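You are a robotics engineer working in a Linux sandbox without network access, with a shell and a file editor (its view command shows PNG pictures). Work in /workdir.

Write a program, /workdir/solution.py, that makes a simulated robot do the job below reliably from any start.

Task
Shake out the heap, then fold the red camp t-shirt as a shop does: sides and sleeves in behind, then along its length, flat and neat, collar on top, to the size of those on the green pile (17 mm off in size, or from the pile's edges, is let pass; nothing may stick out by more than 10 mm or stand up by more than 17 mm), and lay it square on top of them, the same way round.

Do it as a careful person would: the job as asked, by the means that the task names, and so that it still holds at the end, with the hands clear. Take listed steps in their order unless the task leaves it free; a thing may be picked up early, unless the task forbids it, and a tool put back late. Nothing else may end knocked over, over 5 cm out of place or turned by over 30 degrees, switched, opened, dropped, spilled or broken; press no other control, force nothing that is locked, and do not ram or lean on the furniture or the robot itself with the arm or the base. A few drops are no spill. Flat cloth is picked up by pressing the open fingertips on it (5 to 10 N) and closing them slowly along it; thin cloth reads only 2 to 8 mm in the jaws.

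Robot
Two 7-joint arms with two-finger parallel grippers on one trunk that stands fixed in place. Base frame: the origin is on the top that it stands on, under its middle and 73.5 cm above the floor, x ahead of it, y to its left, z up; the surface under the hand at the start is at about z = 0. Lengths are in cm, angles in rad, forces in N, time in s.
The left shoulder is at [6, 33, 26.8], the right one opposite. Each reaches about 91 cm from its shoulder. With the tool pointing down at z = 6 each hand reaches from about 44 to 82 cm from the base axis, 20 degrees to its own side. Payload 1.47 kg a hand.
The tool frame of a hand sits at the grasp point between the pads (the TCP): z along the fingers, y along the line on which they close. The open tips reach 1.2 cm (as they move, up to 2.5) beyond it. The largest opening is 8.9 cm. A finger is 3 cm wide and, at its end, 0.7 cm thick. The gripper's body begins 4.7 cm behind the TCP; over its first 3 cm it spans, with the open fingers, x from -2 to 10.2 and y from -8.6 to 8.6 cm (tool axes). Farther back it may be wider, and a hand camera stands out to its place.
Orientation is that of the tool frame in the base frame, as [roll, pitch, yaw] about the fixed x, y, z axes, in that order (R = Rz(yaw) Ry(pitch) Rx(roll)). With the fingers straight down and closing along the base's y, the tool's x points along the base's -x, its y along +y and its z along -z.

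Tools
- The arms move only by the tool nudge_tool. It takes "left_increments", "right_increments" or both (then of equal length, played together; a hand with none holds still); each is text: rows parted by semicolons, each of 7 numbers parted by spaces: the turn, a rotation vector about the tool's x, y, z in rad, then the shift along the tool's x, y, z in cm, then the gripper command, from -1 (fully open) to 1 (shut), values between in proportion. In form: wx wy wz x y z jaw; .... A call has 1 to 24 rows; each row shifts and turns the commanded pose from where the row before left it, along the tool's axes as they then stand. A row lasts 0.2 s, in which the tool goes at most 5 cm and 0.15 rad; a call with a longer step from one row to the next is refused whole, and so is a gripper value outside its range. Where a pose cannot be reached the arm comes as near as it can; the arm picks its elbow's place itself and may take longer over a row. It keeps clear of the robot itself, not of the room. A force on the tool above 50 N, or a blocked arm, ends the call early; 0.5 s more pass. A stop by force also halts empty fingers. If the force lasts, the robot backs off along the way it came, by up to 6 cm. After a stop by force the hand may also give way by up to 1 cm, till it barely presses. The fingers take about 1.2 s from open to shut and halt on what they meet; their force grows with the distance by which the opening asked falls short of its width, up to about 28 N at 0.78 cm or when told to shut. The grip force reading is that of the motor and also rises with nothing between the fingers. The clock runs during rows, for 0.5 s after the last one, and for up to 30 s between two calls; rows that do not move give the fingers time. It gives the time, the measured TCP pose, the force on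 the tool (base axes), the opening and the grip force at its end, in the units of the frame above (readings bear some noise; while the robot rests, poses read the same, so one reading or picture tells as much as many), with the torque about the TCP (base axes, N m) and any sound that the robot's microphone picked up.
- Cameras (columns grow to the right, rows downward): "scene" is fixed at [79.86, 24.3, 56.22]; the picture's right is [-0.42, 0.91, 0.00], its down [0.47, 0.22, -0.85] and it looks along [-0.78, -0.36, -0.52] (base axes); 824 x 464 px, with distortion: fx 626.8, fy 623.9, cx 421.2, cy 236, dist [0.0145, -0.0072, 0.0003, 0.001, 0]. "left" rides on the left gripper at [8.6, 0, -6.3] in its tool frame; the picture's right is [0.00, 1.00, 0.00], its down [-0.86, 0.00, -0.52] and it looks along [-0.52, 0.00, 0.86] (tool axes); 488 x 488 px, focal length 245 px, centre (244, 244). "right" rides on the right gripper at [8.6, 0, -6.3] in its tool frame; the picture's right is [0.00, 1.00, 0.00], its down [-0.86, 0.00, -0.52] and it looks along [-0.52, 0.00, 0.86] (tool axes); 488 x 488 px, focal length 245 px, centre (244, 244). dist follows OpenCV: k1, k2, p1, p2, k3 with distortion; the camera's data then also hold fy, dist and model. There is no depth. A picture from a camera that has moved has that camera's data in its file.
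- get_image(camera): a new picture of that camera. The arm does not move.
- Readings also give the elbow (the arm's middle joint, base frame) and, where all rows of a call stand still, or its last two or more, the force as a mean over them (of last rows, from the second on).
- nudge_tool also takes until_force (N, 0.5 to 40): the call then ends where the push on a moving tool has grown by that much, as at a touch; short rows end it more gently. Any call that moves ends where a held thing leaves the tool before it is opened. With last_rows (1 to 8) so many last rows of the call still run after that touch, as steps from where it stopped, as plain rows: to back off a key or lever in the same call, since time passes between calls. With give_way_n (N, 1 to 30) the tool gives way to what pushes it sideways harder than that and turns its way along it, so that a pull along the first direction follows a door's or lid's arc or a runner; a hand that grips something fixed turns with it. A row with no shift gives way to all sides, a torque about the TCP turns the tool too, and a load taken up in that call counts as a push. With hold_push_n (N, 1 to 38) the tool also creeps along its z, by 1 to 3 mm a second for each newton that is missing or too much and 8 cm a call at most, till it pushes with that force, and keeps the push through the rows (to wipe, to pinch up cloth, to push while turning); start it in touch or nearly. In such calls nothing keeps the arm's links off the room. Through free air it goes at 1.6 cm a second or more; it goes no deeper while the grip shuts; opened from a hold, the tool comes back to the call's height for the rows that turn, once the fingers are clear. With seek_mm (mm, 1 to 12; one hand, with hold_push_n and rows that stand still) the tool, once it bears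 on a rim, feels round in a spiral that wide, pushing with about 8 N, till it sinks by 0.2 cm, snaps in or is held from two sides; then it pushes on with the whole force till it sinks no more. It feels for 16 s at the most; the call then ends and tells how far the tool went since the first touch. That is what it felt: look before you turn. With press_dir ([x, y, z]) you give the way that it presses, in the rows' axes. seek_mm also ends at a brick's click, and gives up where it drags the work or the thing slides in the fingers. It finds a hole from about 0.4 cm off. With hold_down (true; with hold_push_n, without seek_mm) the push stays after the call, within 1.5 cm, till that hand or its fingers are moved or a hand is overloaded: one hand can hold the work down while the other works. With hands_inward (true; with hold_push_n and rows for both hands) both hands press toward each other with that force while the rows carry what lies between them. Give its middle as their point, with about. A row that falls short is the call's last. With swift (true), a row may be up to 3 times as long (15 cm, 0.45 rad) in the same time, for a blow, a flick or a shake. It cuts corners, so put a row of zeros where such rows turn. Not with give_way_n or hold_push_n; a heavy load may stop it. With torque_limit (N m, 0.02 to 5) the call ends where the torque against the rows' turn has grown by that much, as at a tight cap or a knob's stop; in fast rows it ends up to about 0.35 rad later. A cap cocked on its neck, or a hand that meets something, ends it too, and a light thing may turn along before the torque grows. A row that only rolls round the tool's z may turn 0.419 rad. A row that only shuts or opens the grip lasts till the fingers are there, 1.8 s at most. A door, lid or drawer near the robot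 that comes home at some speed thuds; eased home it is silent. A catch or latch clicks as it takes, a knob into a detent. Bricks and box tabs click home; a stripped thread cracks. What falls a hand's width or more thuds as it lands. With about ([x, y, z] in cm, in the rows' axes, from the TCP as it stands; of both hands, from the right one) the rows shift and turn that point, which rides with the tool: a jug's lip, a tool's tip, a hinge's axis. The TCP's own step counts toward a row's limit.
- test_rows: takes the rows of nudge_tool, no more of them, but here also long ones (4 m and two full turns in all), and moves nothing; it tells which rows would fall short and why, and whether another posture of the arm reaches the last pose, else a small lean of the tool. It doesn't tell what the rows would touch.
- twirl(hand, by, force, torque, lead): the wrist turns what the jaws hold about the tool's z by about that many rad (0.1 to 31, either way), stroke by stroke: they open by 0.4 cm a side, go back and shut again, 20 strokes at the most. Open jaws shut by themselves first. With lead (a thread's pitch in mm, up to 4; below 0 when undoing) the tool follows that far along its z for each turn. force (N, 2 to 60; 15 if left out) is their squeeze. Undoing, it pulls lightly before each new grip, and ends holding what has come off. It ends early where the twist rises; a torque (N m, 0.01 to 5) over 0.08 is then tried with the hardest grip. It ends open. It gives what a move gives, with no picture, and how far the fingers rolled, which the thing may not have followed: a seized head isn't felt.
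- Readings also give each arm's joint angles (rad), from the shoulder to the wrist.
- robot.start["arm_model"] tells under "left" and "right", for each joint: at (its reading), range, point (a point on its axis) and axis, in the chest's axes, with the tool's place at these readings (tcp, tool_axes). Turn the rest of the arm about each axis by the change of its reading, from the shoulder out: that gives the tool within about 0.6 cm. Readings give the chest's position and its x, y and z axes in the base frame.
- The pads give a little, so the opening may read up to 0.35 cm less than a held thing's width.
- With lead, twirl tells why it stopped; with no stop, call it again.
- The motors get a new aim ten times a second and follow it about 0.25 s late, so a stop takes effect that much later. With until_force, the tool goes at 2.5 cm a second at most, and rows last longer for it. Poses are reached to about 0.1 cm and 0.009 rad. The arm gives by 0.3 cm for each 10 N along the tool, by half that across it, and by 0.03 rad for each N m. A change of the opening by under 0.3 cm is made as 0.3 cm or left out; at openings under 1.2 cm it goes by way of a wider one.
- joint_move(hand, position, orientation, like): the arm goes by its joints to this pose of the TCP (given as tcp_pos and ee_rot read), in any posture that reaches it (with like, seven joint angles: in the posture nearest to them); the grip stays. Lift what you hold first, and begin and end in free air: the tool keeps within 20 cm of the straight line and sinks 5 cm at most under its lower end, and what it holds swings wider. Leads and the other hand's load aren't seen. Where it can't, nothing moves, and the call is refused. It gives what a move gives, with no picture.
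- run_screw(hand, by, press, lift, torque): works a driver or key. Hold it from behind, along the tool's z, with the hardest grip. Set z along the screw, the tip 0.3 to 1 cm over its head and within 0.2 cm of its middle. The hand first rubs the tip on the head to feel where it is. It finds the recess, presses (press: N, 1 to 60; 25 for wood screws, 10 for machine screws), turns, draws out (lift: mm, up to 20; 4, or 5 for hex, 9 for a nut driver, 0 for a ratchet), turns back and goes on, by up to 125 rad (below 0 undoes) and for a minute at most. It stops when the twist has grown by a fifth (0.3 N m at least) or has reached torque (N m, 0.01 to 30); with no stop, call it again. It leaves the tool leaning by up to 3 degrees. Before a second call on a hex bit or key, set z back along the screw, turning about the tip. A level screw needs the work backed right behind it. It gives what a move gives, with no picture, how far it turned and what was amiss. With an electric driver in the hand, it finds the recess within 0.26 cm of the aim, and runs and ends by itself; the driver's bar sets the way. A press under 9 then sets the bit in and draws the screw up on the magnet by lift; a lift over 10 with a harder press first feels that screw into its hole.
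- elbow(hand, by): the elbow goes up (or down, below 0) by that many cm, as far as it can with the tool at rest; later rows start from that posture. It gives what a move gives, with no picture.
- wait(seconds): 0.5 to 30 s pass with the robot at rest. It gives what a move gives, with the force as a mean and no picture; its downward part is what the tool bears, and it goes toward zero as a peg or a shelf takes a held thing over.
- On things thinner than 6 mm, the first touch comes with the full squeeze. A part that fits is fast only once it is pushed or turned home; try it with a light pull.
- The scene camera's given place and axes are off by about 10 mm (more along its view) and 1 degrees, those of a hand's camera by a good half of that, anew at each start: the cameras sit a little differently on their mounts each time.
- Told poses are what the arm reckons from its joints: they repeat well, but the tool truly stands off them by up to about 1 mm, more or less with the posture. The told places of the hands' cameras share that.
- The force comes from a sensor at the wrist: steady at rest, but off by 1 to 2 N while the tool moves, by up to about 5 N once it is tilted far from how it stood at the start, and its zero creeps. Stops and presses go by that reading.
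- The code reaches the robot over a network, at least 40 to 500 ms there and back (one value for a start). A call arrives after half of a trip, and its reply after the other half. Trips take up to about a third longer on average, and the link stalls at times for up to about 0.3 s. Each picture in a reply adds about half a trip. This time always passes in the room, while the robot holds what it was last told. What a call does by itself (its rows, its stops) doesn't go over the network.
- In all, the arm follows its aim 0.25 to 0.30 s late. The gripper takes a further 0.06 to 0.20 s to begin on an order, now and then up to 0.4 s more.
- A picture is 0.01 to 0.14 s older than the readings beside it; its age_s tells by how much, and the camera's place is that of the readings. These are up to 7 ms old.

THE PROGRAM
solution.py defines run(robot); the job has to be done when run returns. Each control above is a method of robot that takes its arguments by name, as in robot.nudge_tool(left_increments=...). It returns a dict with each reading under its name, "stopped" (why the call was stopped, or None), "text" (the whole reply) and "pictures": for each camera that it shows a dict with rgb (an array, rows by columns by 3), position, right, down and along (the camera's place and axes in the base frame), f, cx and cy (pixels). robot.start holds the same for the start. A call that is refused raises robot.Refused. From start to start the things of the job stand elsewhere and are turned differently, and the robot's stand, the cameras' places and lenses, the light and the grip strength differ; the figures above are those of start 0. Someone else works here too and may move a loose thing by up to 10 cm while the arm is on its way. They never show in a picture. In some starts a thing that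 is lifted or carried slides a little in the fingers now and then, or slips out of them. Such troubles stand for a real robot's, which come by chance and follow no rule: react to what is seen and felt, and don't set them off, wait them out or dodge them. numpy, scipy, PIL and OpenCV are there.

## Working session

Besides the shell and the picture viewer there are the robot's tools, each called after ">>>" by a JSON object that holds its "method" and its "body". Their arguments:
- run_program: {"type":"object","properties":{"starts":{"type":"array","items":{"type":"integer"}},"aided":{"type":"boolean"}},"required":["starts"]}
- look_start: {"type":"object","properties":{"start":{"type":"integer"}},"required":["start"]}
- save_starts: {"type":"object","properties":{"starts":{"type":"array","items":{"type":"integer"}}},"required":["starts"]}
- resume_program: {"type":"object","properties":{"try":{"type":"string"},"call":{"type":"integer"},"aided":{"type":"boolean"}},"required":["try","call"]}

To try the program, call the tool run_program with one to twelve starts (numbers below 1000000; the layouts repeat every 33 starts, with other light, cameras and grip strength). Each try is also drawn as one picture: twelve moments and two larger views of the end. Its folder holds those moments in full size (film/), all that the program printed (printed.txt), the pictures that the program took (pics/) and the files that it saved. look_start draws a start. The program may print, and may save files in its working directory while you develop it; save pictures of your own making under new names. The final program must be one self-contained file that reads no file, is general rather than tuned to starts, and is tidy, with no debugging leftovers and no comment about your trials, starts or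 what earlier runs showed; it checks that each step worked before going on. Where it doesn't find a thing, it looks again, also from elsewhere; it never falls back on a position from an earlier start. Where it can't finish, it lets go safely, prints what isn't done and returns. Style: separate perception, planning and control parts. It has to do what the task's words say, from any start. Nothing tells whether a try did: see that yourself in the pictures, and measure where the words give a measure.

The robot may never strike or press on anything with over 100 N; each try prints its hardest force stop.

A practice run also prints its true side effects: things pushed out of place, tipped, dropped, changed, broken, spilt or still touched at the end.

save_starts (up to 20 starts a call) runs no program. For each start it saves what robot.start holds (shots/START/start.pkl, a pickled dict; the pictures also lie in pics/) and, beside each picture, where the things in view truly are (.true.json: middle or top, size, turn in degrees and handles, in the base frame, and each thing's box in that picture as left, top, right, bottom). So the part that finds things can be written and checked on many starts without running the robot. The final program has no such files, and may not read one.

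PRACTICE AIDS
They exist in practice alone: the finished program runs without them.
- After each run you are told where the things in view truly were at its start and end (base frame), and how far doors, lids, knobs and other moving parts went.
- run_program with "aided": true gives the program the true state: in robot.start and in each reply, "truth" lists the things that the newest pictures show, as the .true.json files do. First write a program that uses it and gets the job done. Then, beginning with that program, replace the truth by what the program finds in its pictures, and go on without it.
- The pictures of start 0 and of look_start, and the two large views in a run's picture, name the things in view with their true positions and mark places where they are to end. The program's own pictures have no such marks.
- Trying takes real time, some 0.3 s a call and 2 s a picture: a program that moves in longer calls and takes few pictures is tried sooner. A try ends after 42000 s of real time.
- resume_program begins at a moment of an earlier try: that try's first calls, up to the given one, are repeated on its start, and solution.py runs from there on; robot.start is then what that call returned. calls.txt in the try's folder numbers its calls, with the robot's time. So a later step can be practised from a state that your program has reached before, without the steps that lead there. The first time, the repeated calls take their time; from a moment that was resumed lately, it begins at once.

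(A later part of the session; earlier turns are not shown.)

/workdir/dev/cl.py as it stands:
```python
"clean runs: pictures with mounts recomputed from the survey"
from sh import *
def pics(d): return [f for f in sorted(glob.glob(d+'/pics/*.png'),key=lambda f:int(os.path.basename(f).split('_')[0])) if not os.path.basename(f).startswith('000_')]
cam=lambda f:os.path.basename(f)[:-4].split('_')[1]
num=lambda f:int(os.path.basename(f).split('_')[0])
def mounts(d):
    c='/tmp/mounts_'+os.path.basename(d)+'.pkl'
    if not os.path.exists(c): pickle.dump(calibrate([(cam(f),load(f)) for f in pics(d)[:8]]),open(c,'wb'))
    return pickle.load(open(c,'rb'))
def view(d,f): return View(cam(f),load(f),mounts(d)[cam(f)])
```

>>> {"method": "run_program", "body": {"starts": [1012,1013,1014,1015,1016,1017,1018,1019,1020,1021,1022,1023]}}

```text
start 1012: the program ran to its end; ended at 640 s after 345 calls; force stops 0; side effects: none; picture: runs/055_start1012/film.png
truly, at the start (base frame, cm): red camp t-shirt middle [41.0, -10.4, 2.9], its own corners (two of the hem, then the upper outer ends) [[36.3, -7.0, 0.1], [42.6, -8.3, 0.1], [49.6, -8.2, 0.2], [33.8, -12.6, 0.1]], the middle of its top edge [46.8, -11.8, 1.7], 20% lying open; folded green t-shirt middle [49.8, 31.6, 4.0], turned 69.0 degrees; folded green t-shirt middle [50.0, 30.9, 1.9], turned 66.0 degrees; shirt board middle [50.0, 31.2, 0.5], turned 67.0 degrees
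truly, at the end (base frame, cm): red camp t-shirt middle [50.9, 31.3, 6.1], its own corners (two of the hem, then the upper outer ends) [[44.0, 31.0, 5.5], [45.8, 37.9, 5.7], [47.4, 29.1, 5.9], [47.8, 37.4, 6.5]], the middle of its top edge [39.7, 36.3, 5.2], 30% lying open; folded green t-shirt middle [49.9, 31.6, 4.0], turned 69.0 degrees; folded green t-shirt middle [50.0, 30.9, 1.9], turned 66.0 degrees; shirt board middle [50.0, 31.2, 0.5], turned 67.0 degrees
The red shirt lies folded on the green pile.

start 1013: the program ran to its end; ended at 595 s after 293 calls; force stops 0; side effects: none; picture: runs/055_start1013/film.png
truly, at the start (base frame, cm): red camp t-shirt middle [51.1, -12.2, 2.9], its own corners (two of the hem, then the upper outer ends) [[45.6, -10.1, 0.1], [52.0, -9.7, 0.1], [58.7, -7.7, 0.2], [44.7, -16.2, 0.1]], the middle of its top edge [57.0, -12.0, 1.7], 20% lying open; folded green t-shirt middle [50.7, 27.0, 4.0], turned 86.0 degrees; folded green t-shirt middle [50.8, 27.1, 1.9], turned 84.0 degrees; shirt board middle [50.9, 26.7, 0.5], turned 85.0 degrees
truly, at the end (base frame, cm): red camp t-shirt middle [51.8, 26.7, 6.1], its own corners (two of the hem, then the upper outer ends) [[47.2, 24.9, 5.4], [46.6, 29.2, 5.8], [48.1, 25.2, 5.3], [47.6, 31.7, 6.5]], the middle of its top edge [39.0, 28.0, 5.1], 29% lying open; folded green t-shirt middle [50.8, 27.0, 4.0], turned 86.0 degrees; folded green t-shirt middle [50.9, 27.1, 1.9], turned 84.0 degrees; shirt board middle [51.0, 26.7, 0.5], turned 85.0 degrees
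The red shirt lies folded on the green pile.

start 1014: the program ran to its end; ended at 489 s after 290 calls; force stops 0; side effects: none; picture: runs/055_start1014/film.png
truly, at the start (base frame, cm): red camp t-shirt middle [44.4, -10.1, 2.9], its own corners (two of the hem, then the upper outer ends) [[38.5, -9.6, 0.1], [44.5, -7.5, 0.1], [50.5, -3.7, 0.2], [39.4, -15.7, 0.1]], the middle of its top edge [50.0, -8.2, 1.7], 21% lying open; folded green t-shirt middle [44.4, 27.2, 4.0], turned 70.0 degrees; folded green t-shirt middle [44.5, 26.6, 1.9], turned 67.0 degrees; shirt board middle [44.5, 26.8, 0.5], turned 69.0 degrees
truly, at the end (base frame, cm): red camp t-shirt middle [46.0, 27.4, 6.1], its own corners (two of the hem, then the upper outer ends) [[37.3, 26.3, 5.5], [38.7, 32.5, 5.7], [47.1, 26.5, 5.9], [44.4, 32.7, 6.4]], the middle of its top edge [35.0, 32.9, 5.2], 31% lying open; folded green t-shirt middle [44.4, 27.2, 4.0], turned 70.0 degrees; folded green t-shirt middle [44.6, 26.6, 1.9], turned 67.0 degrees; shirt board middle [44.5, 26.8, 0.5], turned 69.0 degrees
The red shirt lies folded on the green pile.

start 1015: the program ran to its end; ended at 630 s after 368 calls; force stops 0; side effects: none; picture: runs/055_start1015/film.png
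truly, at the start (base frame, cm): red camp t-shirt middle [27.2, -12.3, 2.9], its own corners (two of the hem, then the upper outer ends) [[23.3, -8.0, 0.1], [29.1, -10.6, 0.1], [36.0, -12.0, 0.2], [19.7, -12.9, 0.1]], the middle of its top edge [32.5, -14.9, 1.7], 20% lying open; folded green t-shirt middle [28.3, 20.3, 4.0], turned 77.0 degrees; folded green t-shirt middle [28.5, 20.2, 1.9], turned 74.0 degrees; shirt board middle [28.5, 20.0, 0.5], turned 76.0 degrees
truly, at the end (base frame, cm): red camp t-shirt middle [28.4, 20.6, 6.1], its own corners (two of the hem, then the upper outer ends) [[22.9, 18.2, 6.0], [24.4, 26.7, 5.8], [27.1, 28.8, 6.5], [22.8, 23.7, 5.4]], the middle of its top edge [16.9, 24.0, 4.8], 31% lying open; folded green t-shirt middle [28.4, 20.4, 4.0], turned 77.0 degrees; folded green t-shirt middle [28.5, 20.2, 1.9], turned 74.0 degrees; shirt board middle [28.5, 20.0, 0.5], turned 76.0 degrees
Starting again: the shirt lies on its back
The red shirt lies folded on the green pile.

start 1016: the program ran to its end; ended at 802 s after 389 calls; force stops 0; side effects: none; picture: runs/055_start1016/film.png
truly, at the start (base frame, cm): red camp t-shirt middle [32.9, -12.0, 2.9], its own corners (two of the hem, then the upper outer ends) [[27.5, -9.7, 0.1], [33.9, -9.5, 0.1], [40.7, -7.8, 0.2], [26.4, -15.8, 0.1]], the middle of its top edge [38.8, -12.0, 1.7], 20% lying open; folded green t-shirt middle [38.8, 32.9, 4.0], turned 116.0 degrees; folded green t-shirt middle [39.2, 32.9, 1.9], turned 113.0 degrees; shirt board middle [39.2, 32.8, 0.5], turned 115.0 degrees
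truly, at the end (base frame, cm): red camp t-shirt middle [41.1, 34.0, 6.3], its own corners (two of the hem, then the upper outer ends) [[39.7, 34.7, 5.2], [33.7, 36.7, 5.4], [42.2, 38.2, 5.7], [44.4, 29.9, 5.2]], the middle of its top edge [28.9, 27.9, 5.2], 30% lying open; folded green t-shirt middle [38.9, 32.9, 4.0], turned 116.0 degrees; folded green t-shirt middle [39.2, 33.0, 1.9], turned 113.0 degrees; shirt board middle [39.3, 32.8, 0.5], turned 115.0 degrees
Starting again: the shirt lies on its back
The red shirt lies folded on the green pile.

start 1017: the program ran to its end; ended at 2245 s after 1265 calls; force stops 1, the hardest at 71 N; side effects: none; picture: runs/055_start1017/film.png
truly, at the start (base frame, cm): red camp t-shirt middle [31.8, 5.8, 2.9], its own corners (two of the hem, then the upper outer ends) [[26.6, 8.5, 0.1], [33.0, 8.1, 0.1], [39.9, 9.3, 0.2], [25.0, 2.6, 0.1]], the middle of its top edge [37.7, 5.3, 1.7], 20% lying open; folded green t-shirt middle [42.0, 40.5, 4.0], turned 124.0 degrees; folded green t-shirt middle [42.5, 40.6, 1.9], turned 121.0 degrees; shirt board middle [42.4, 40.4, 0.5], turned 123.0 degrees
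truly, at the end (base frame, cm): red camp t-shirt middle [42.9, 40.6, 6.1], its own corners (two of the hem, then the upper outer ends) [[38.6, 35.6, 6.0], [33.9, 40.9, 5.7], [43.0, 37.2, 5.9], [38.1, 42.7, 6.2]], the middle of its top edge [32.9, 33.7, 5.0], 31% lying open; folded green t-shirt middle [42.2, 40.5, 4.0], turned 124.0 degrees; shirt board middle [42.5, 40.4, 0.5], turned 123.0 degrees
Starting again: stopped (right hand): the force on the tool passed its limit at 71 N (the readings are from after the stop); the commanded pose is now the measured one
Starting again: the place is 1.7 cm off
Starting again: the shirt does not come open
Starting again: the place is 1.8 cm off
The red shirt lies folded on the green pile.

start 1018: the program ran to its end; ended at 862 s after 446 calls; force stops 0; side effects: none; picture: runs/055_start1018/film.png
truly, at the start (base frame, cm): red camp t-shirt middle [30.7, -3.2, 2.9], its own corners (two of the hem, then the upper outer ends) [[25.2, -1.1, 0.1], [31.6, -0.7, 0.1], [38.3, 1.3, 0.2], [24.3, -7.2, 0.1]], the middle of its top edge [36.6, -2.9, 1.7], 21% lying open; folded green t-shirt middle [39.5, 40.3, 4.0], turned 79.0 degrees; folded green t-shirt middle [39.7, 40.3, 1.9], turned 76.0 degrees; shirt board middle [39.7, 39.9, 0.5], turned 78.0 degrees
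truly, at the end (base frame, cm): red camp t-shirt middle [40.8, 39.5, 6.2], its own corners (two of the hem, then the upper outer ends) [[36.3, 36.6, 6.6], [35.3, 44.8, 5.8], [36.4, 37.7, 5.6], [40.2, 32.0, 6.1]], the middle of its top edge [27.6, 40.3, 5.3], 30% lying open; folded green t-shirt middle [39.7, 40.3, 1.9], turned 76.0 degrees; shirt board middle [39.7, 39.9, 0.5], turned 78.0 degrees
Starting again: the hem does not lie free
The red shirt lies folded on the green pile.

start 1019: the program ran to its end; ended at 1015 s after 526 calls; force stops 0; side effects: none; picture: runs/055_start1019/film.png
truly, at the start (base frame, cm): red camp t-shirt middle [50.3, 5.6, 2.9], its own corners (two of the hem, then the upper outer ends) [[44.6, 7.2, 0.1], [51.0, 8.1, 0.1], [57.6, 10.5, 0.2], [44.2, 1.1, 0.1]], the middle of its top edge [56.1, 6.2, 1.7], 20% lying open; folded green t-shirt middle [52.7, 46.8, 4.0], turned 78.0 degrees; folded green t-shirt middle [52.9, 46.8, 1.9], turned 75.0 degrees; shirt board middle [52.9, 46.5, 0.5], turned 77.0 degrees
truly, at the end (base frame, cm): red camp t-shirt middle [54.1, 47.2, 6.1], its own corners (two of the hem, then the upper outer ends) [[48.9, 46.0, 6.4], [49.4, 51.8, 5.4], [49.1, 52.2, 5.5], [50.8, 51.7, 6.5]], the middle of its top edge [41.6, 48.6, 5.2], 30% lying open; folded green t-shirt middle [52.8, 46.8, 4.0], turned 78.0 degrees; folded green t-shirt middle [52.9, 46.8, 1.9], turned 75.0 degrees; shirt board middle [52.9, 46.5, 0.5], turned 77.0 degrees
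Starting again: an edge is 2.2 cm off
The red shirt lies folded on the green pile.

start 1020: the program ran to its end; ended at 1178 s after 551 calls; force stops 0; side effects: none; picture: runs/055_start1020/film.png
truly, at the start (base frame, cm): red camp t-shirt middle [28.7, -1.7, 2.9], its own corners (two of the hem, then the upper outer ends) [[24.5, 2.5, 0.1], [30.5, 0.2, 0.1], [37.4, -0.7, 0.2], [21.2, -2.7, 0.1]], the middle of its top edge [34.1, -3.9, 1.7], 20% lying open; folded green t-shirt middle [32.7, 28.4, 4.0], turned 72.0 degrees; folded green t-shirt middle [32.9, 27.9, 1.9], turned 69.0 degrees; shirt board middle [32.9, 28.1, 0.5], turned 71.0 degrees
truly, at the end (base frame, cm): red camp t-shirt middle [33.6, 28.4, 6.1], its own corners (two of the hem, then the upper outer ends) [[27.4, 27.1, 5.9], [27.7, 32.8, 6.0], [32.7, 34.2, 5.9], [30.5, 33.8, 6.8]], the middle of its top edge [22.4, 33.8, 5.3], 30% lying open; folded green t-shirt middle [32.8, 28.4, 4.0], turned 72.0 degrees; folded green t-shirt middle [32.9, 27.9, 1.9], turned 69.0 degrees; shirt board middle [32.9, 28.1, 0.5], turned 71.0 degrees
Starting again: the shirt does not come open
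The red shirt lies folded on the green pile.

start 1021: the program ran to its end; ended at 1608 s after 1017 calls; force stops 1, the hardest at 56 N; side effects: none; picture: runs/055_start1021/film.png
truly, at the start (base frame, cm): red camp t-shirt middle [18.6, -10.9, 2.9], its own corners (two of the hem, then the upper outer ends) [[17.2, -5.2, 0.1], [21.2, -10.2, 0.1], [26.6, -14.6, 0.2], [11.7, -7.9, 0.1]], the middle of its top edge [22.2, -15.6, 1.7], 20% lying open; folded green t-shirt middle [57.3, 9.7, 4.0], turned 67.0 degrees; folded green t-shirt middle [57.3, 9.3, 1.9], turned 65.0 degrees; shirt board middle [57.4, 9.3, 0.5], turned 66.0 degrees
truly, at the end (base frame, cm): red camp t-shirt middle [58.6, 9.9, 6.0], its own corners (two of the hem, then the upper outer ends) [[50.1, 7.8, 5.5], [52.9, 14.6, 5.4], [54.6, 8.3, 5.6], [57.8, 15.4, 6.9]], the middle of its top edge [47.0, 14.9, 5.1], 31% lying open
Starting again: the first side is 1.6 cm off
Starting again: the shirt lies on its back
Starting again: stopped in row 9 (right hand): the force on the tool passed its limit at 56 N (the readings are from after the stop); the commanded pose is now the measured one
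The red shirt lies folded on the green pile.

start 1022: the program ran to its end; ended at 911 s after 459 calls; force stops 0; side effects: none; picture: runs/055_start1022/film.png
truly, at the start (base frame, cm): red camp t-shirt middle [35.4, -16.7, 2.9], its own corners (two of the hem, then the upper outer ends) [[31.7, -12.3, 0.1], [37.4, -15.0, 0.1], [44.3, -16.6, 0.2], [27.9, -17.1, 0.1]], the middle of its top edge [40.7, -19.5, 1.7], 21% lying open; folded green t-shirt middle [38.9, 21.5, 4.0], turned 88.0 degrees; folded green t-shirt middle [39.0, 21.4, 1.9], turned 85.0 degrees; shirt board middle [39.1, 21.2, 0.5], turned 86.0 degrees
truly, at the end (base frame, cm): red camp t-shirt middle [40.4, 21.1, 6.1], its own corners (two of the hem, then the upper outer ends) [[35.2, 19.3, 5.7], [34.4, 25.6, 5.8], [37.4, 17.2, 6.1], [35.5, 25.2, 6.5]], the middle of its top edge [27.7, 21.7, 5.2], 31% lying open; folded green t-shirt middle [39.0, 21.5, 4.0], turned 88.0 degrees; folded green t-shirt middle [39.1, 21.4, 1.9], turned 85.0 degrees; shirt board middle [39.2, 21.2, 0.5], turned 86.0 degrees
Starting again: the shirt lies on its back
The red shirt lies folded on the green pile.

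start 1023: the program ran to its end; ended at 513 s after 301 calls; force stops 0; side effects: none; picture: runs/055_start1023/film.png
truly, at the start (base frame, cm): red camp t-shirt middle [34.5, -2.2, 2.9], its own corners (two of the hem, then the upper outer ends) [[28.7, -1.1, 0.1], [34.9, 0.4, 0.1], [41.2, 3.5, 0.2], [28.9, -7.2, 0.1]], the middle of its top edge [40.3, -0.9, 1.7], 20% lying open; folded green t-shirt middle [35.6, 44.2, 4.0], turned 118.0 degrees; folded green t-shirt middle [36.0, 44.4, 1.9], turned 115.0 degrees; shirt board middle [36.0, 44.1, 0.5], turned 117.0 degrees
truly, at the end (base frame, cm): red camp t-shirt middle [35.9, 44.3, 6.2], its own corners (two of the hem, then the upper outer ends) [[30.2, 38.1, 5.4], [27.6, 44.3, 5.8], [30.0, 43.8, 5.7], [32.6, 47.0, 6.8]], the middle of its top edge [25.8, 38.8, 5.3], 29% lying open; folded green t-shirt middle [35.7, 44.3, 4.0], turned 118.0 degrees; folded green t-shirt middle [36.0, 44.4, 1.9], turned 115.0 degrees; shirt board middle [36.0, 44.1, 0.5], turned 117.0 degrees
The red shirt lies folded on the green pile.
```

```bash
cd /workdir; md5sum solution.py old/solution_055.py; cd dev; cat fin2.py; python3 fin2.py 055 1012:49.9,31.6,69 1013:50.8,27.0,86 1014:44.4,27.2,70 1015:28.4,20.4,77 1016:38.9,32.9,116 1017:42.2,40.5,124 1018:39.5,40.3,79 1019:52.8,46.8,78 1020:32.8,28.4,72 1021:57.3,9.7,67 1022:39.0,21.5,88 1023:35.7,44.3,118
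```

```text
f15bc62943c139c4aa814d5ec29397f4  solution.py
f15bc62943c139c4aa814d5ec29397f4  old/solution_055.py
from cl import *
"fin2.py RUN start:x,y,turn ... : finished shirt against the true pile"
ims=[]
for a in sys.argv[2:]:
    s,q=a.split(':'); x,y,t=map(float,q.split(',')); d=f'/workdir/runs/{sys.argv[1]}_start{s}'; v=view(d,pics(d)[-1])
    P=Box(np.array([x,y]),-direction(rad(t+90)),18.9,22.9); c=find_cloth(v,6.9,'red',distance_map(P.centre)<26); b=c.folded_box(P.ahead)
    lo,hi=np.percentile(P.local(GRID[c.mask]),[0.1,99.9],axis=0); e=[hi[0]-9.45,-lo[0]-9.45,hi[1]-11.45,-lo[1]-11.45]
    print(s,f"L{int(s)%33} {b.width:.1f}x{b.length:.1f} off {P.local(b.centre).round(1)} turn {math.degrees(near_angle(heading(b.ahead)-heading(P.ahead),0,2*math.pi)):.1f} edges {np.round(e,1)} jut {c.jut(b):.1f}")
    im=top(v,None,s,c=P.centre,half=(17,17),res=0.07,z=6.6)
    Q=np.array([P.at(a*9.45,b*11.45) for a,b in((1,1),(1,-1),(-1,-1),(-1,1))])
    cv2.polylines(im,[((Q-P.centre+17)[:,::-1]/0.07).round().astype(np.int32)],True,(255,255,0),1); ims.append(im)
mont(ims,4,470,'/workdir/dev/m.png')
1012 L22 18.5x22.6 off [ 0.2 -0. ] turn -0.6 edges [-0.  -0.  -0.1  0.1] jut 0.5
1013 L23 18.1x22.8 off [-0.1 -0.2] turn -1.8 edges [-0.6 -0.1 -0.2  0.5] jut 0.4
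1014 L24 19.8x21.9 off [0.5 0.2] turn -1.0 edges [ 0.9  0.1 -0.3 -0.4] jut 0.4
1015 L25 19.2x21.7 off [ 0.1 -0.8] turn -1.8 edges [ 0.3  0.2 -1.1  0.4] jut 0.3
1016 L26 18.0x23.4 off [-0.4  0.1] turn 2.3 edges [-0.7 -0.   0.5  0.4] jut 0.4
1017 L27 19.4x21.9 off [-0.3 -0.5] turn -3.6 edges [-0.   0.8 -0.6  0.1] jut 0.3
1018 L28 18.6x23.1 off [-0.2 -0. ] turn 2.1 edges [-0.   0.1  0.1  0.4] jut 0.5
1019 L29 18.8x22.9 off [0.3 0. ] turn -3.0 edges [ 0.6  0.   0.2 -0.1] jut 0.5
1020 L30 18.4x22.7 off [-0.1 -0. ] turn -1.7 edges [-0.3  0.  -0.1  0.2] jut 0.3
1021 L31 19.2x23.0 off [ 0.2 -0.2] turn 1.6 edges [ 0.4  0.3 -0.   0.5] jut 0.8
1022 L32 19.2x22.8 off [-0.2  0.2] turn 1.1 edges [ 0.2  0.3  0.2 -0.1] jut 0.3
1023 L0 19.0x21.6 off [-0.  -0.8] turn -2.4 edges [-0.1  0.4 -1.2  0.4] jut 0.6
```

View /workdir/dev/m.png

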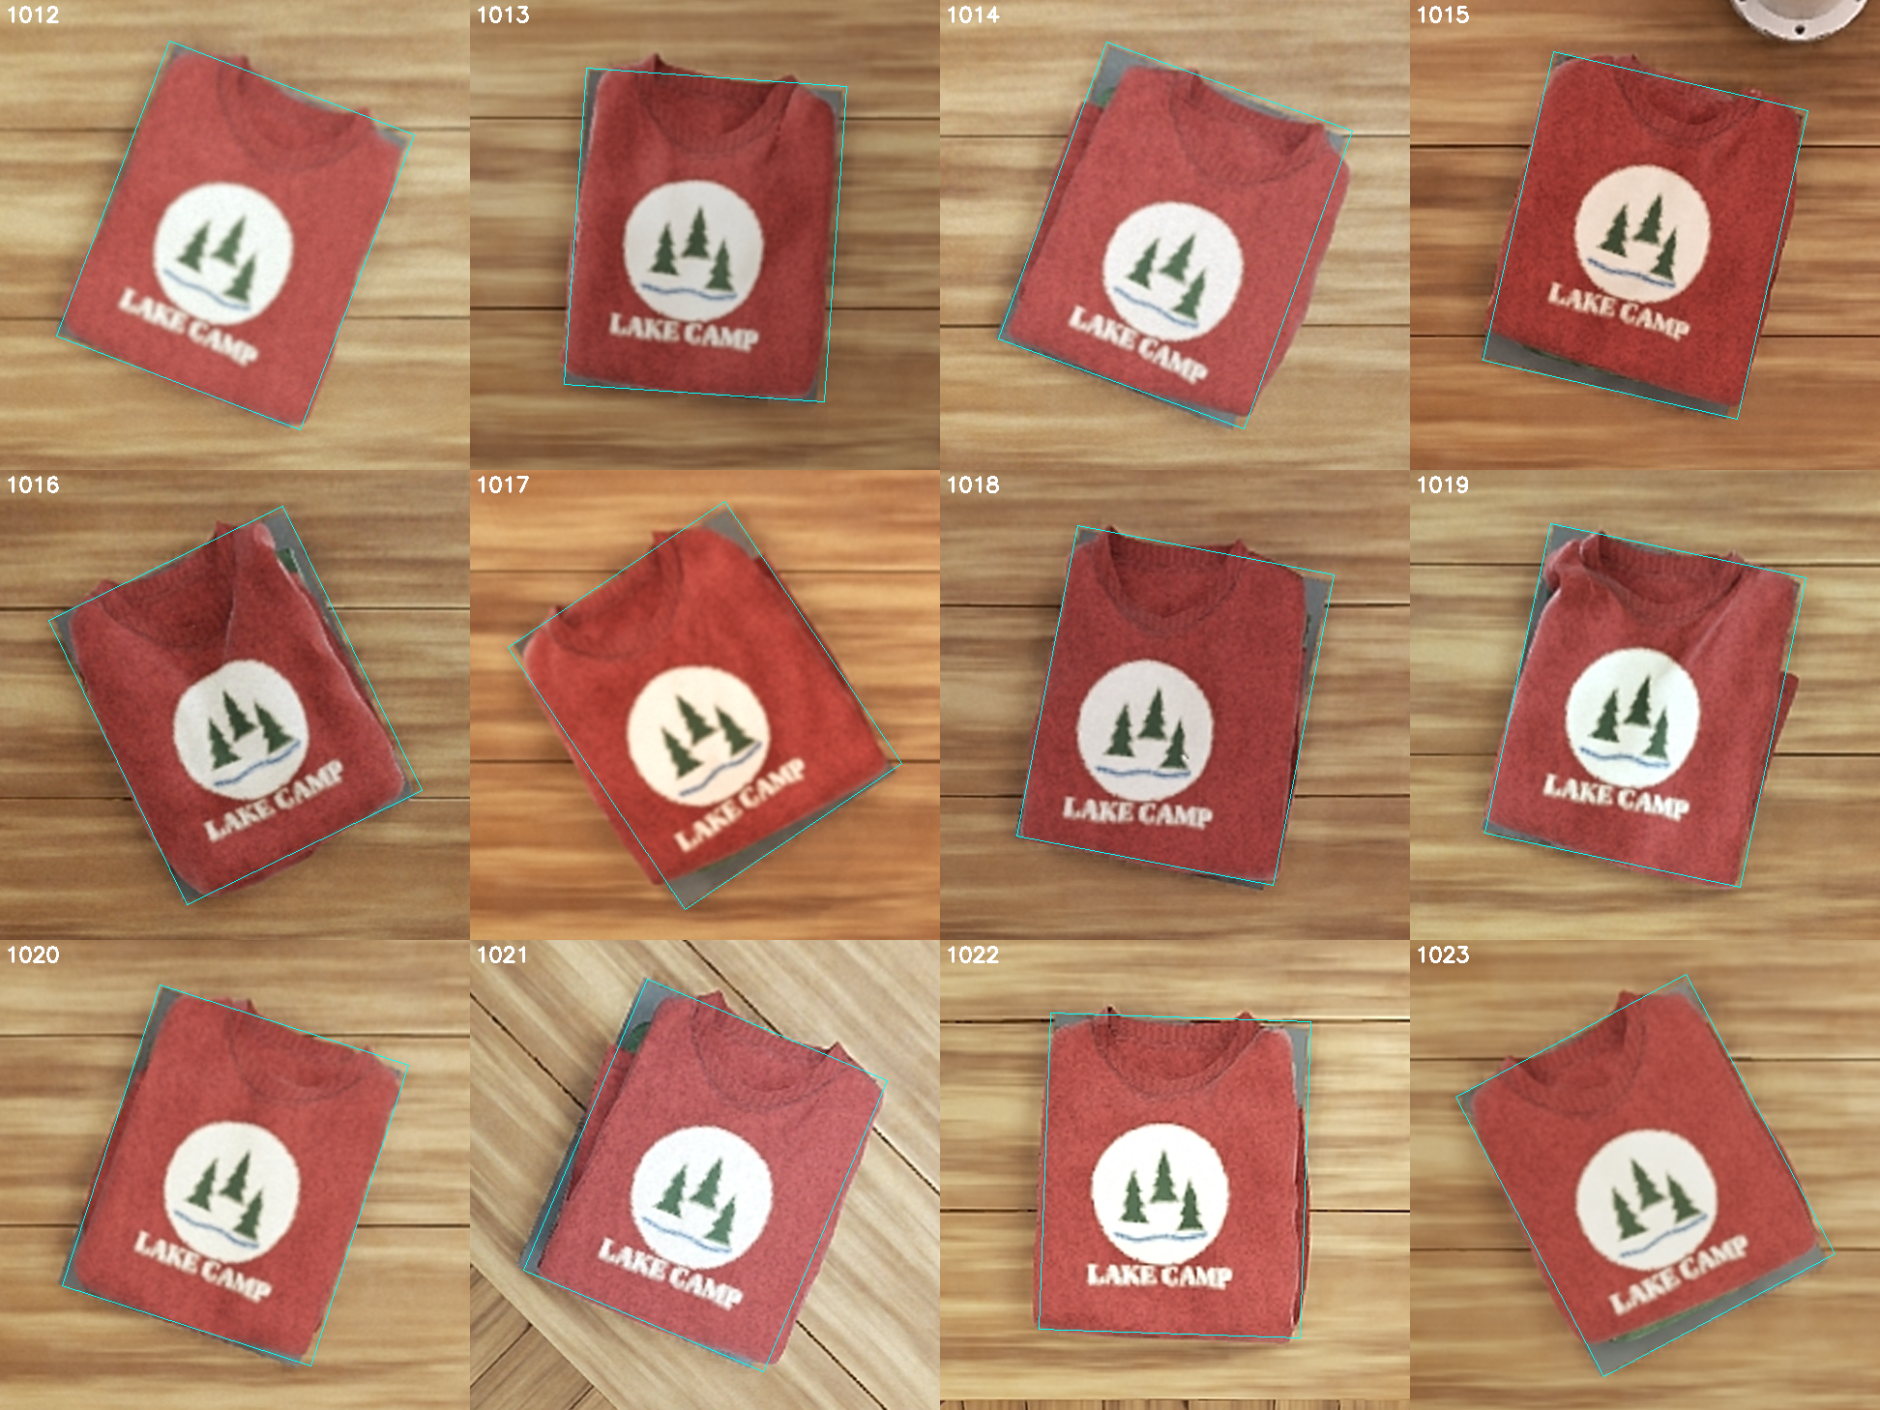

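View /workdir/runs/055_start1016/film.png

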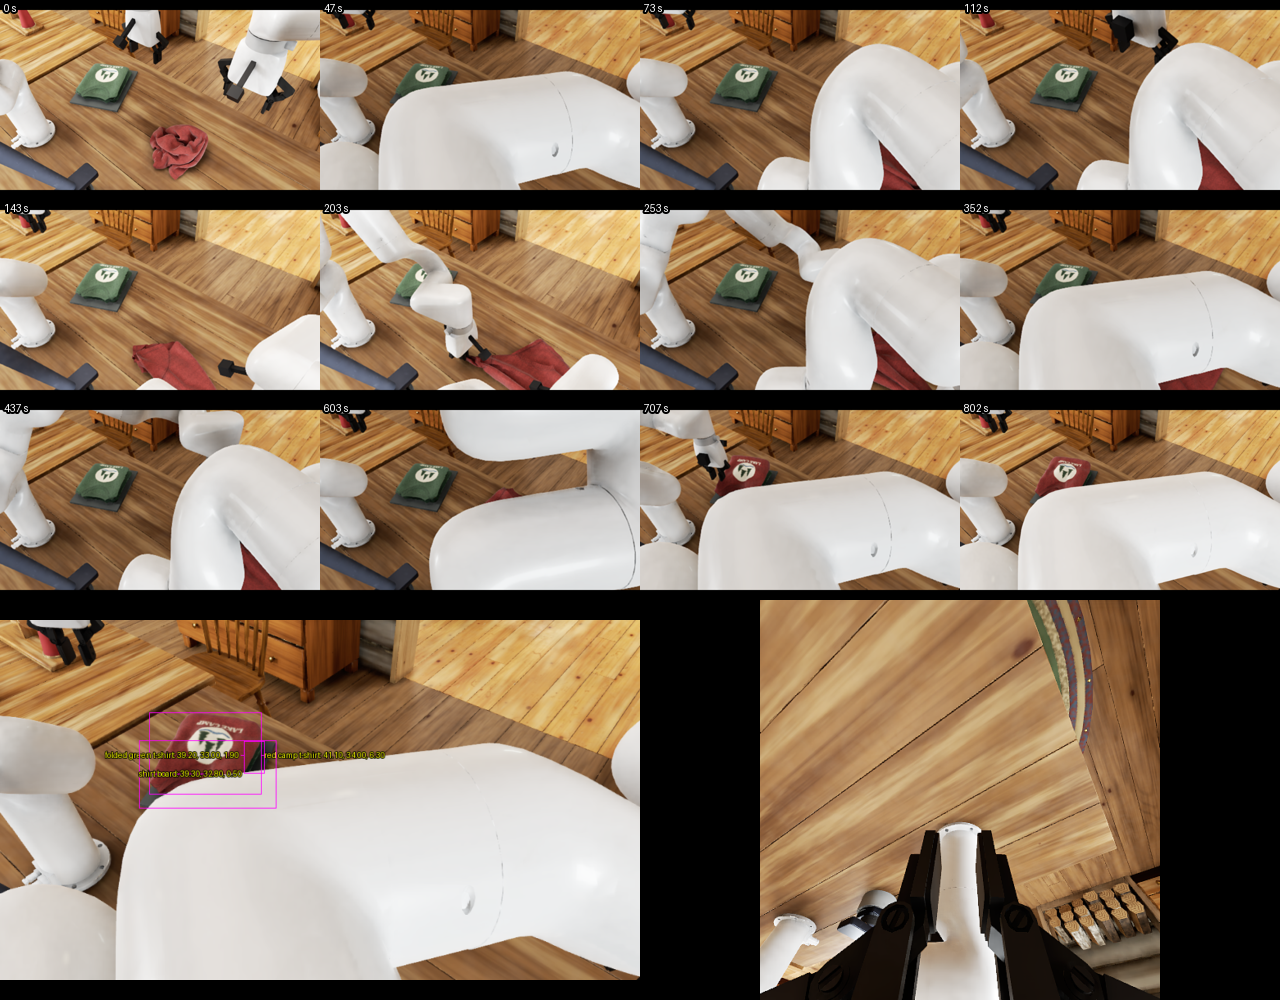

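View /workdir/runs/055_start1019/film.png

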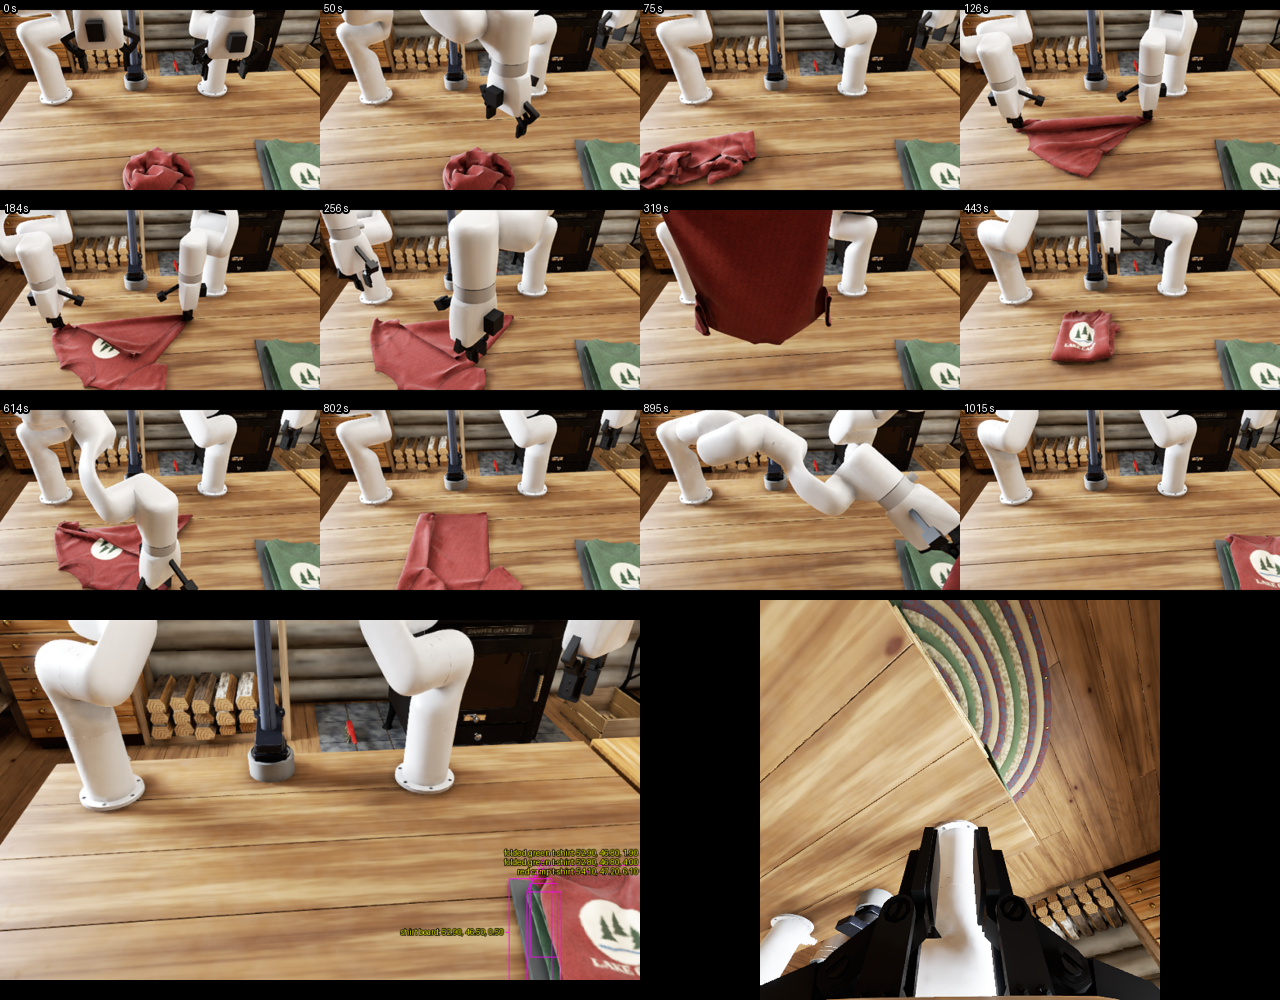

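```bash
cd /workdir; for s in 1017 1021; do echo == $s; grep -n -i -v -E "^[0-9]+ [0-9.]+ s [a-z_]+$" runs/055_start$s/calls.txt | head; ls runs/055_start$s/film; ls runs/055_start$s/pics | grep png | tr '\n' ' ' | cut -c1-2500; echo; done; cat dev/sv2.py
```

```text
== 1017
00_0s.png
01_62s.png
02_118s.png
03_221s.png
04_347s.png
05_536s.png
06_774s.png
07_956s.png
08_1183s.png
09_1533s.png
10_1890s.png
11_2245s.png
000_left.png 000_right.png 000_scene.png 003_left.png 004_right.png 008_left.png 009_right.png 013_left.png 014_right.png 018_left.png 019_right.png 023_left.png 027_right.png 028_right.png 044_right.png 056_left.png 077_right.png 079_right.png 080_right.png 091_left.png 1037_left.png 1040_left.png 1041_left.png 1054_right.png 1056_right.png 1066_left.png 1084_right.png 1086_right.png 1087_right.png 1096_left.png 109_right.png 110_right.png 1112_right.png 1113_right.png 1122_left.png 1137_right.png 1138_right.png 1155_right.png 1158_left.png 1162_right.png 1179_right.png 1180_right.png 1193_right.png 1206_right.png 1207_right.png 1227_left.png 1230_right.png 1248_left.png 130_right.png 1333_left.png 133_left.png 137_right.png 156_right.png 157_right.png 172_right.png 186_right.png 187_right.png 215_right.png 216_right.png 229_right.png 231_right.png 241_left.png 259_right.png 260_right.png 270_left.png 288_right.png 289_right.png 299_left.png 315_right.png 318_left.png 321_right.png 339_right.png 340_right.png 357_right.png 358_right.png 372_right.png 385_right.png 386_right.png 406_left.png 409_right.png 428_left.png 514_left.png 518_left.png 519_left.png 532_right.png 542_left.png 557_right.png 559_right.png 560_right.png 570_left.png 588_right.png 589_right.png 598_left.png 615_right.png 616_right.png 634_right.png 635_right.png 645_left.png 660_right.png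 662_right.png 663_right.png 673_left.png 688_right.png 689_right.png 699_left.png 715_right.png 717_right.png 720_right.png 721_right.png 734_right.png 736_right.png 745_left.png 760_right.png 762_right.png 763_right.png 773_left.png 788_right.png 789_right.png 799_left.png 814_right.png 815_right.png 824_left.png 840_right.png 841_right.png 858_right.png 861_left.png 864_right.png 882_right.png 883_right.png 896_right.png 909_right.png 910_right.png 931_left.png 934_right.png 952_left.png 

== 1021
00_0s.png
01_62s.png
02_103s.png
03_177s.png
04_250s.png
05_392s.png
06_541s.png
07_784s.png
08_920s.png
09_1136s.png
10_1330s.png
11_1608s.png
000_left.png 000_right.png 000_scene.png 004_left.png 005_right.png 009_left.png 010_right.png 013_left.png 014_right.png 018_left.png 019_right.png 023_right.png 026_right.png 027_right.png 044_right.png 046_right.png 058_left.png 077_right.png 079_right.png 080_right.png 092_left.png 1078_right.png 110_right.png 111_right.png 122_left.png 139_right.png 141_right.png 142_right.png 153_left.png 170_right.png 171_right.png 181_left.png 200_right.png 201_right.png 211_left.png 229_right.png 231_right.png 232_right.png 252_right.png 254_right.png 256_right.png 276_right.png 277_right.png 292_right.png 293_right.png 358_right.png 370_right.png 381_right.png 385_right.png 386_right.png 399_right.png 408_left.png 424_right.png 426_right.png 428_right.png 448_right.png 451_right.png 452_right.png 461_left.png 478_right.png 480_right.png 481_right.png 491_left.png 507_right.png 508_right.png 517_left.png 533_right.png 534_right.png 553_right.png 555_right.png 557_right.png 575_right.png 576_right.png 593_right.png 594_right.png 658_right.png 670_right.png 681_right.png 728_right.png 741_right.png 742_right.png 754_right.png 764_left.png 779_right.png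 781_right.png 782_right.png 792_left.png 808_right.png 809_right.png 829_right.png 831_right.png 833_right.png 850_right.png 851_right.png 868_right.png 869_right.png 883_right.png 938_right.png 953_right.png 970_right.png 972_right.png 991_right.png 

from cl import *
"sv2.py COLS run:first:last ... : top views of a clean run (LOW=1: close views only)"
cols=int(sys.argv[1]); ims=[]
for a in sys.argv[2:]:
    d,*rg=a.split(':'); d='/workdir/runs/'+d.replace('_','_start'); lo,hi=([int(x) for x in rg]+[0,9999][len(rg):]); F=pics(d)[8:]
    for i,f in enumerate(F):
        if not lo<=num(f)<=hi: continue
        v=view(d,f); lab=d.split('start')[-1]+' #'+str(num(f))
        if i+1<len(F) and num(F[i+1])<=num(f)+2 and abs(view(d,F[i+1]).eye[2]-v.eye[2])<1: continue
        if abs(v.eye[2]-50)<1.3 and not os.environ.get('ALL'): continue
        if os.environ.get('LOW') and v.eye[2]>48.7: continue
        ims.append(top(v,None,lab) if v.eye[2]>48.7 else top(v,None,lab,half=(16.2,18),res=0.06,z=6.6 if v.eye[2]>45 else 1.8))
mont(ims,cols,min(600,1900//cols),'/workdir/dev/m.png'); print(len(ims))
```

```bash
cd /workdir; sed -n 160,225p runs/055_start1017/calls.txt | tr '\n' ';'; echo; echo; sed -n 630,720p runs/055_start1021/calls.txt | tr '\n' ';'; cd dev; python3 sv2.py 4 055_1017:150:232 055_1021:590:745
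```

```text
160 310.1 s joint_move;161 310.3 s test_rows;162 312.1 s nudge_tool;163 315.1 s nudge_tool;164 319.2 s nudge_tool;165 324.2 s nudge_tool;166 324.3 s test_rows;167 324.3 s test_rows;168 324.4 s test_rows;169 324.5 s test_rows;170 327.1 s nudge_tool;171 328.2 s elbow;172 329.1 s elbow;173 329.9 s nudge_tool;174 331.5 s joint_move;175 332.5 s elbow;176 333.9 s elbow;177 335.4 s nudge_tool;178 339.3 s joint_move;179 344.1 s joint_move;180 346.9 s joint_move;181 347.0 s get_image;182 347.4 s get_image;183 351.0 s joint_move;184 351.1 s test_rows;185 352.9 s nudge_tool;186 355.9 s nudge_tool;187 359.6 s nudge_tool;188 362.6 s nudge_tool;189 368.0 s nudge_tool;190 368.1 s test_rows;191 370.1 s nudge_tool;192 371.4 s nudge_tool;193 374.6 s joint_move;194 374.7 s get_image;195 377.0 s joint_move;196 377.1 s get_image;197 381.2 s joint_move;198 381.3 s test_rows;199 383.1 s nudge_tool;200 386.1 s nudge_tool;201 389.5 s nudge_tool;202 393.2 s nudge_tool;203 398.6 s nudge_tool;204 401.0 s joint_move;205 401.1 s get_image;206 403.6 s joint_move;207 403.7 s test_rows;208 405.5 s nudge_tool;209 408.5 s nudge_tool;210 411.3 s nudge_tool;211 413.0 s nudge_tool;212 414.9 s nudge_tool;213 416.3 s nudge_tool;214 418.5 s nudge_tool;215 423.1 s nudge_tool;216 423.2 s test_rows;217 423.3 s test_rows;218 425.5 s nudge_tool;219 426.7 s nudge_tool;220 429.1 s joint_move;221 431.8 s joint_move;222 431.9 s get_image;223 432.3 s get_image;224 434.1 s joint_move;225 434.2 s test_rows;

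630 1276.7 s nudge_tool;631 1280.5 s joint_move;632 1283.4 s joint_move;633 1283.5 s get_image;634 1285.6 s joint_move;635 1285.6 s get_image;636 1289.0 s joint_move;637 1289.1 s get_image;638 1293.1 s joint_move;639 1295.5 s joint_move;640 1295.6 s test_rows;641 1297.4 s nudge_tool;642 1300.5 s nudge_tool;643 1303.8 s nudge_tool;644 1305.8 s nudge_tool;645 1308.1 s nudge_tool;646 1311.4 s nudge_tool;647 1314.6 s nudge_tool;648 1314.7 s test_rows;649 1314.8 s test_rows;650 1317.0 s nudge_tool;651 1318.2 s nudge_tool;652 1320.9 s joint_move;653 1323.1 s joint_move;654 1323.2 s get_image;655 1323.6 s get_image;656 1326.2 s joint_move;657 1329.5 s joint_move;658 1329.6 s test_rows;659 1332.6 s nudge_tool;660 1336.1 s nudge_tool;661 1336.9 s nudge_tool;662 1341.3 s nudge_tool;663 1342.7 s nudge_tool;664 1342.8 s test_rows;665 1342.8 s test_rows;666 1345.1 s nudge_tool;667 1346.5 s elbow;668 1347.7 s nudge_tool;669 1350.3 s joint_move;670 1352.7 s joint_move;671 1352.8 s get_image;672 1353.2 s get_image;673 1355.7 s joint_move;674 1358.9 s joint_move;675 1359.0 s test_rows;676 1361.9 s nudge_tool;677 1364.9 s nudge_tool;678 1367.7 s nudge_tool;679 1367.8 s test_rows;680 1367.8 s test_rows;681 1369.9 s nudge_tool;682 1371.2 s elbow;683 1373.2 s nudge_tool;684 1375.8 s joint_move;685 1379.6 s joint_move;686 1379.7 s get_image;687 1381.8 s joint_move;688 1383.5 s joint_move;689 1385.4 s joint_move;690 1387.1 s joint_move;691 1389.2 s joint_move;692 1391.6 s joint_move;693 1391.7 s test_rows;694 1393.5 s nudge_tool;695 1396.5 s nudge_tool;696 1401.2 s nudge_tool;697 1401.2 s test_rows;698 1401.3 s test_rows;699 1403.5 s nudge_tool;700 1404.8 s nudge_tool;701 1407.5 s joint_move;702 1410.5 s joint_move;703 1410.6 s get_image;704 1413.2 s joint_move;705 1415.8 s joint_move;706 1416.7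 s joint_move;707 1417.6 s joint_move;708 1417.7 s test_rows;709 1419.5 s nudge_tool;710 1422.5 s nudge_tool;711 1425.5 s nudge_tool;712 1425.6 s test_rows;713 1425.7 s test_rows;714 1427.7 s nudge_tool;715 1428.9 s nudge_tool;716 1431.5 s joint_move;717 1433.7 s joint_move;718 1433.8 s get_image;719 1438.3 s joint_move;720 1441.0 s joint_move;11
```

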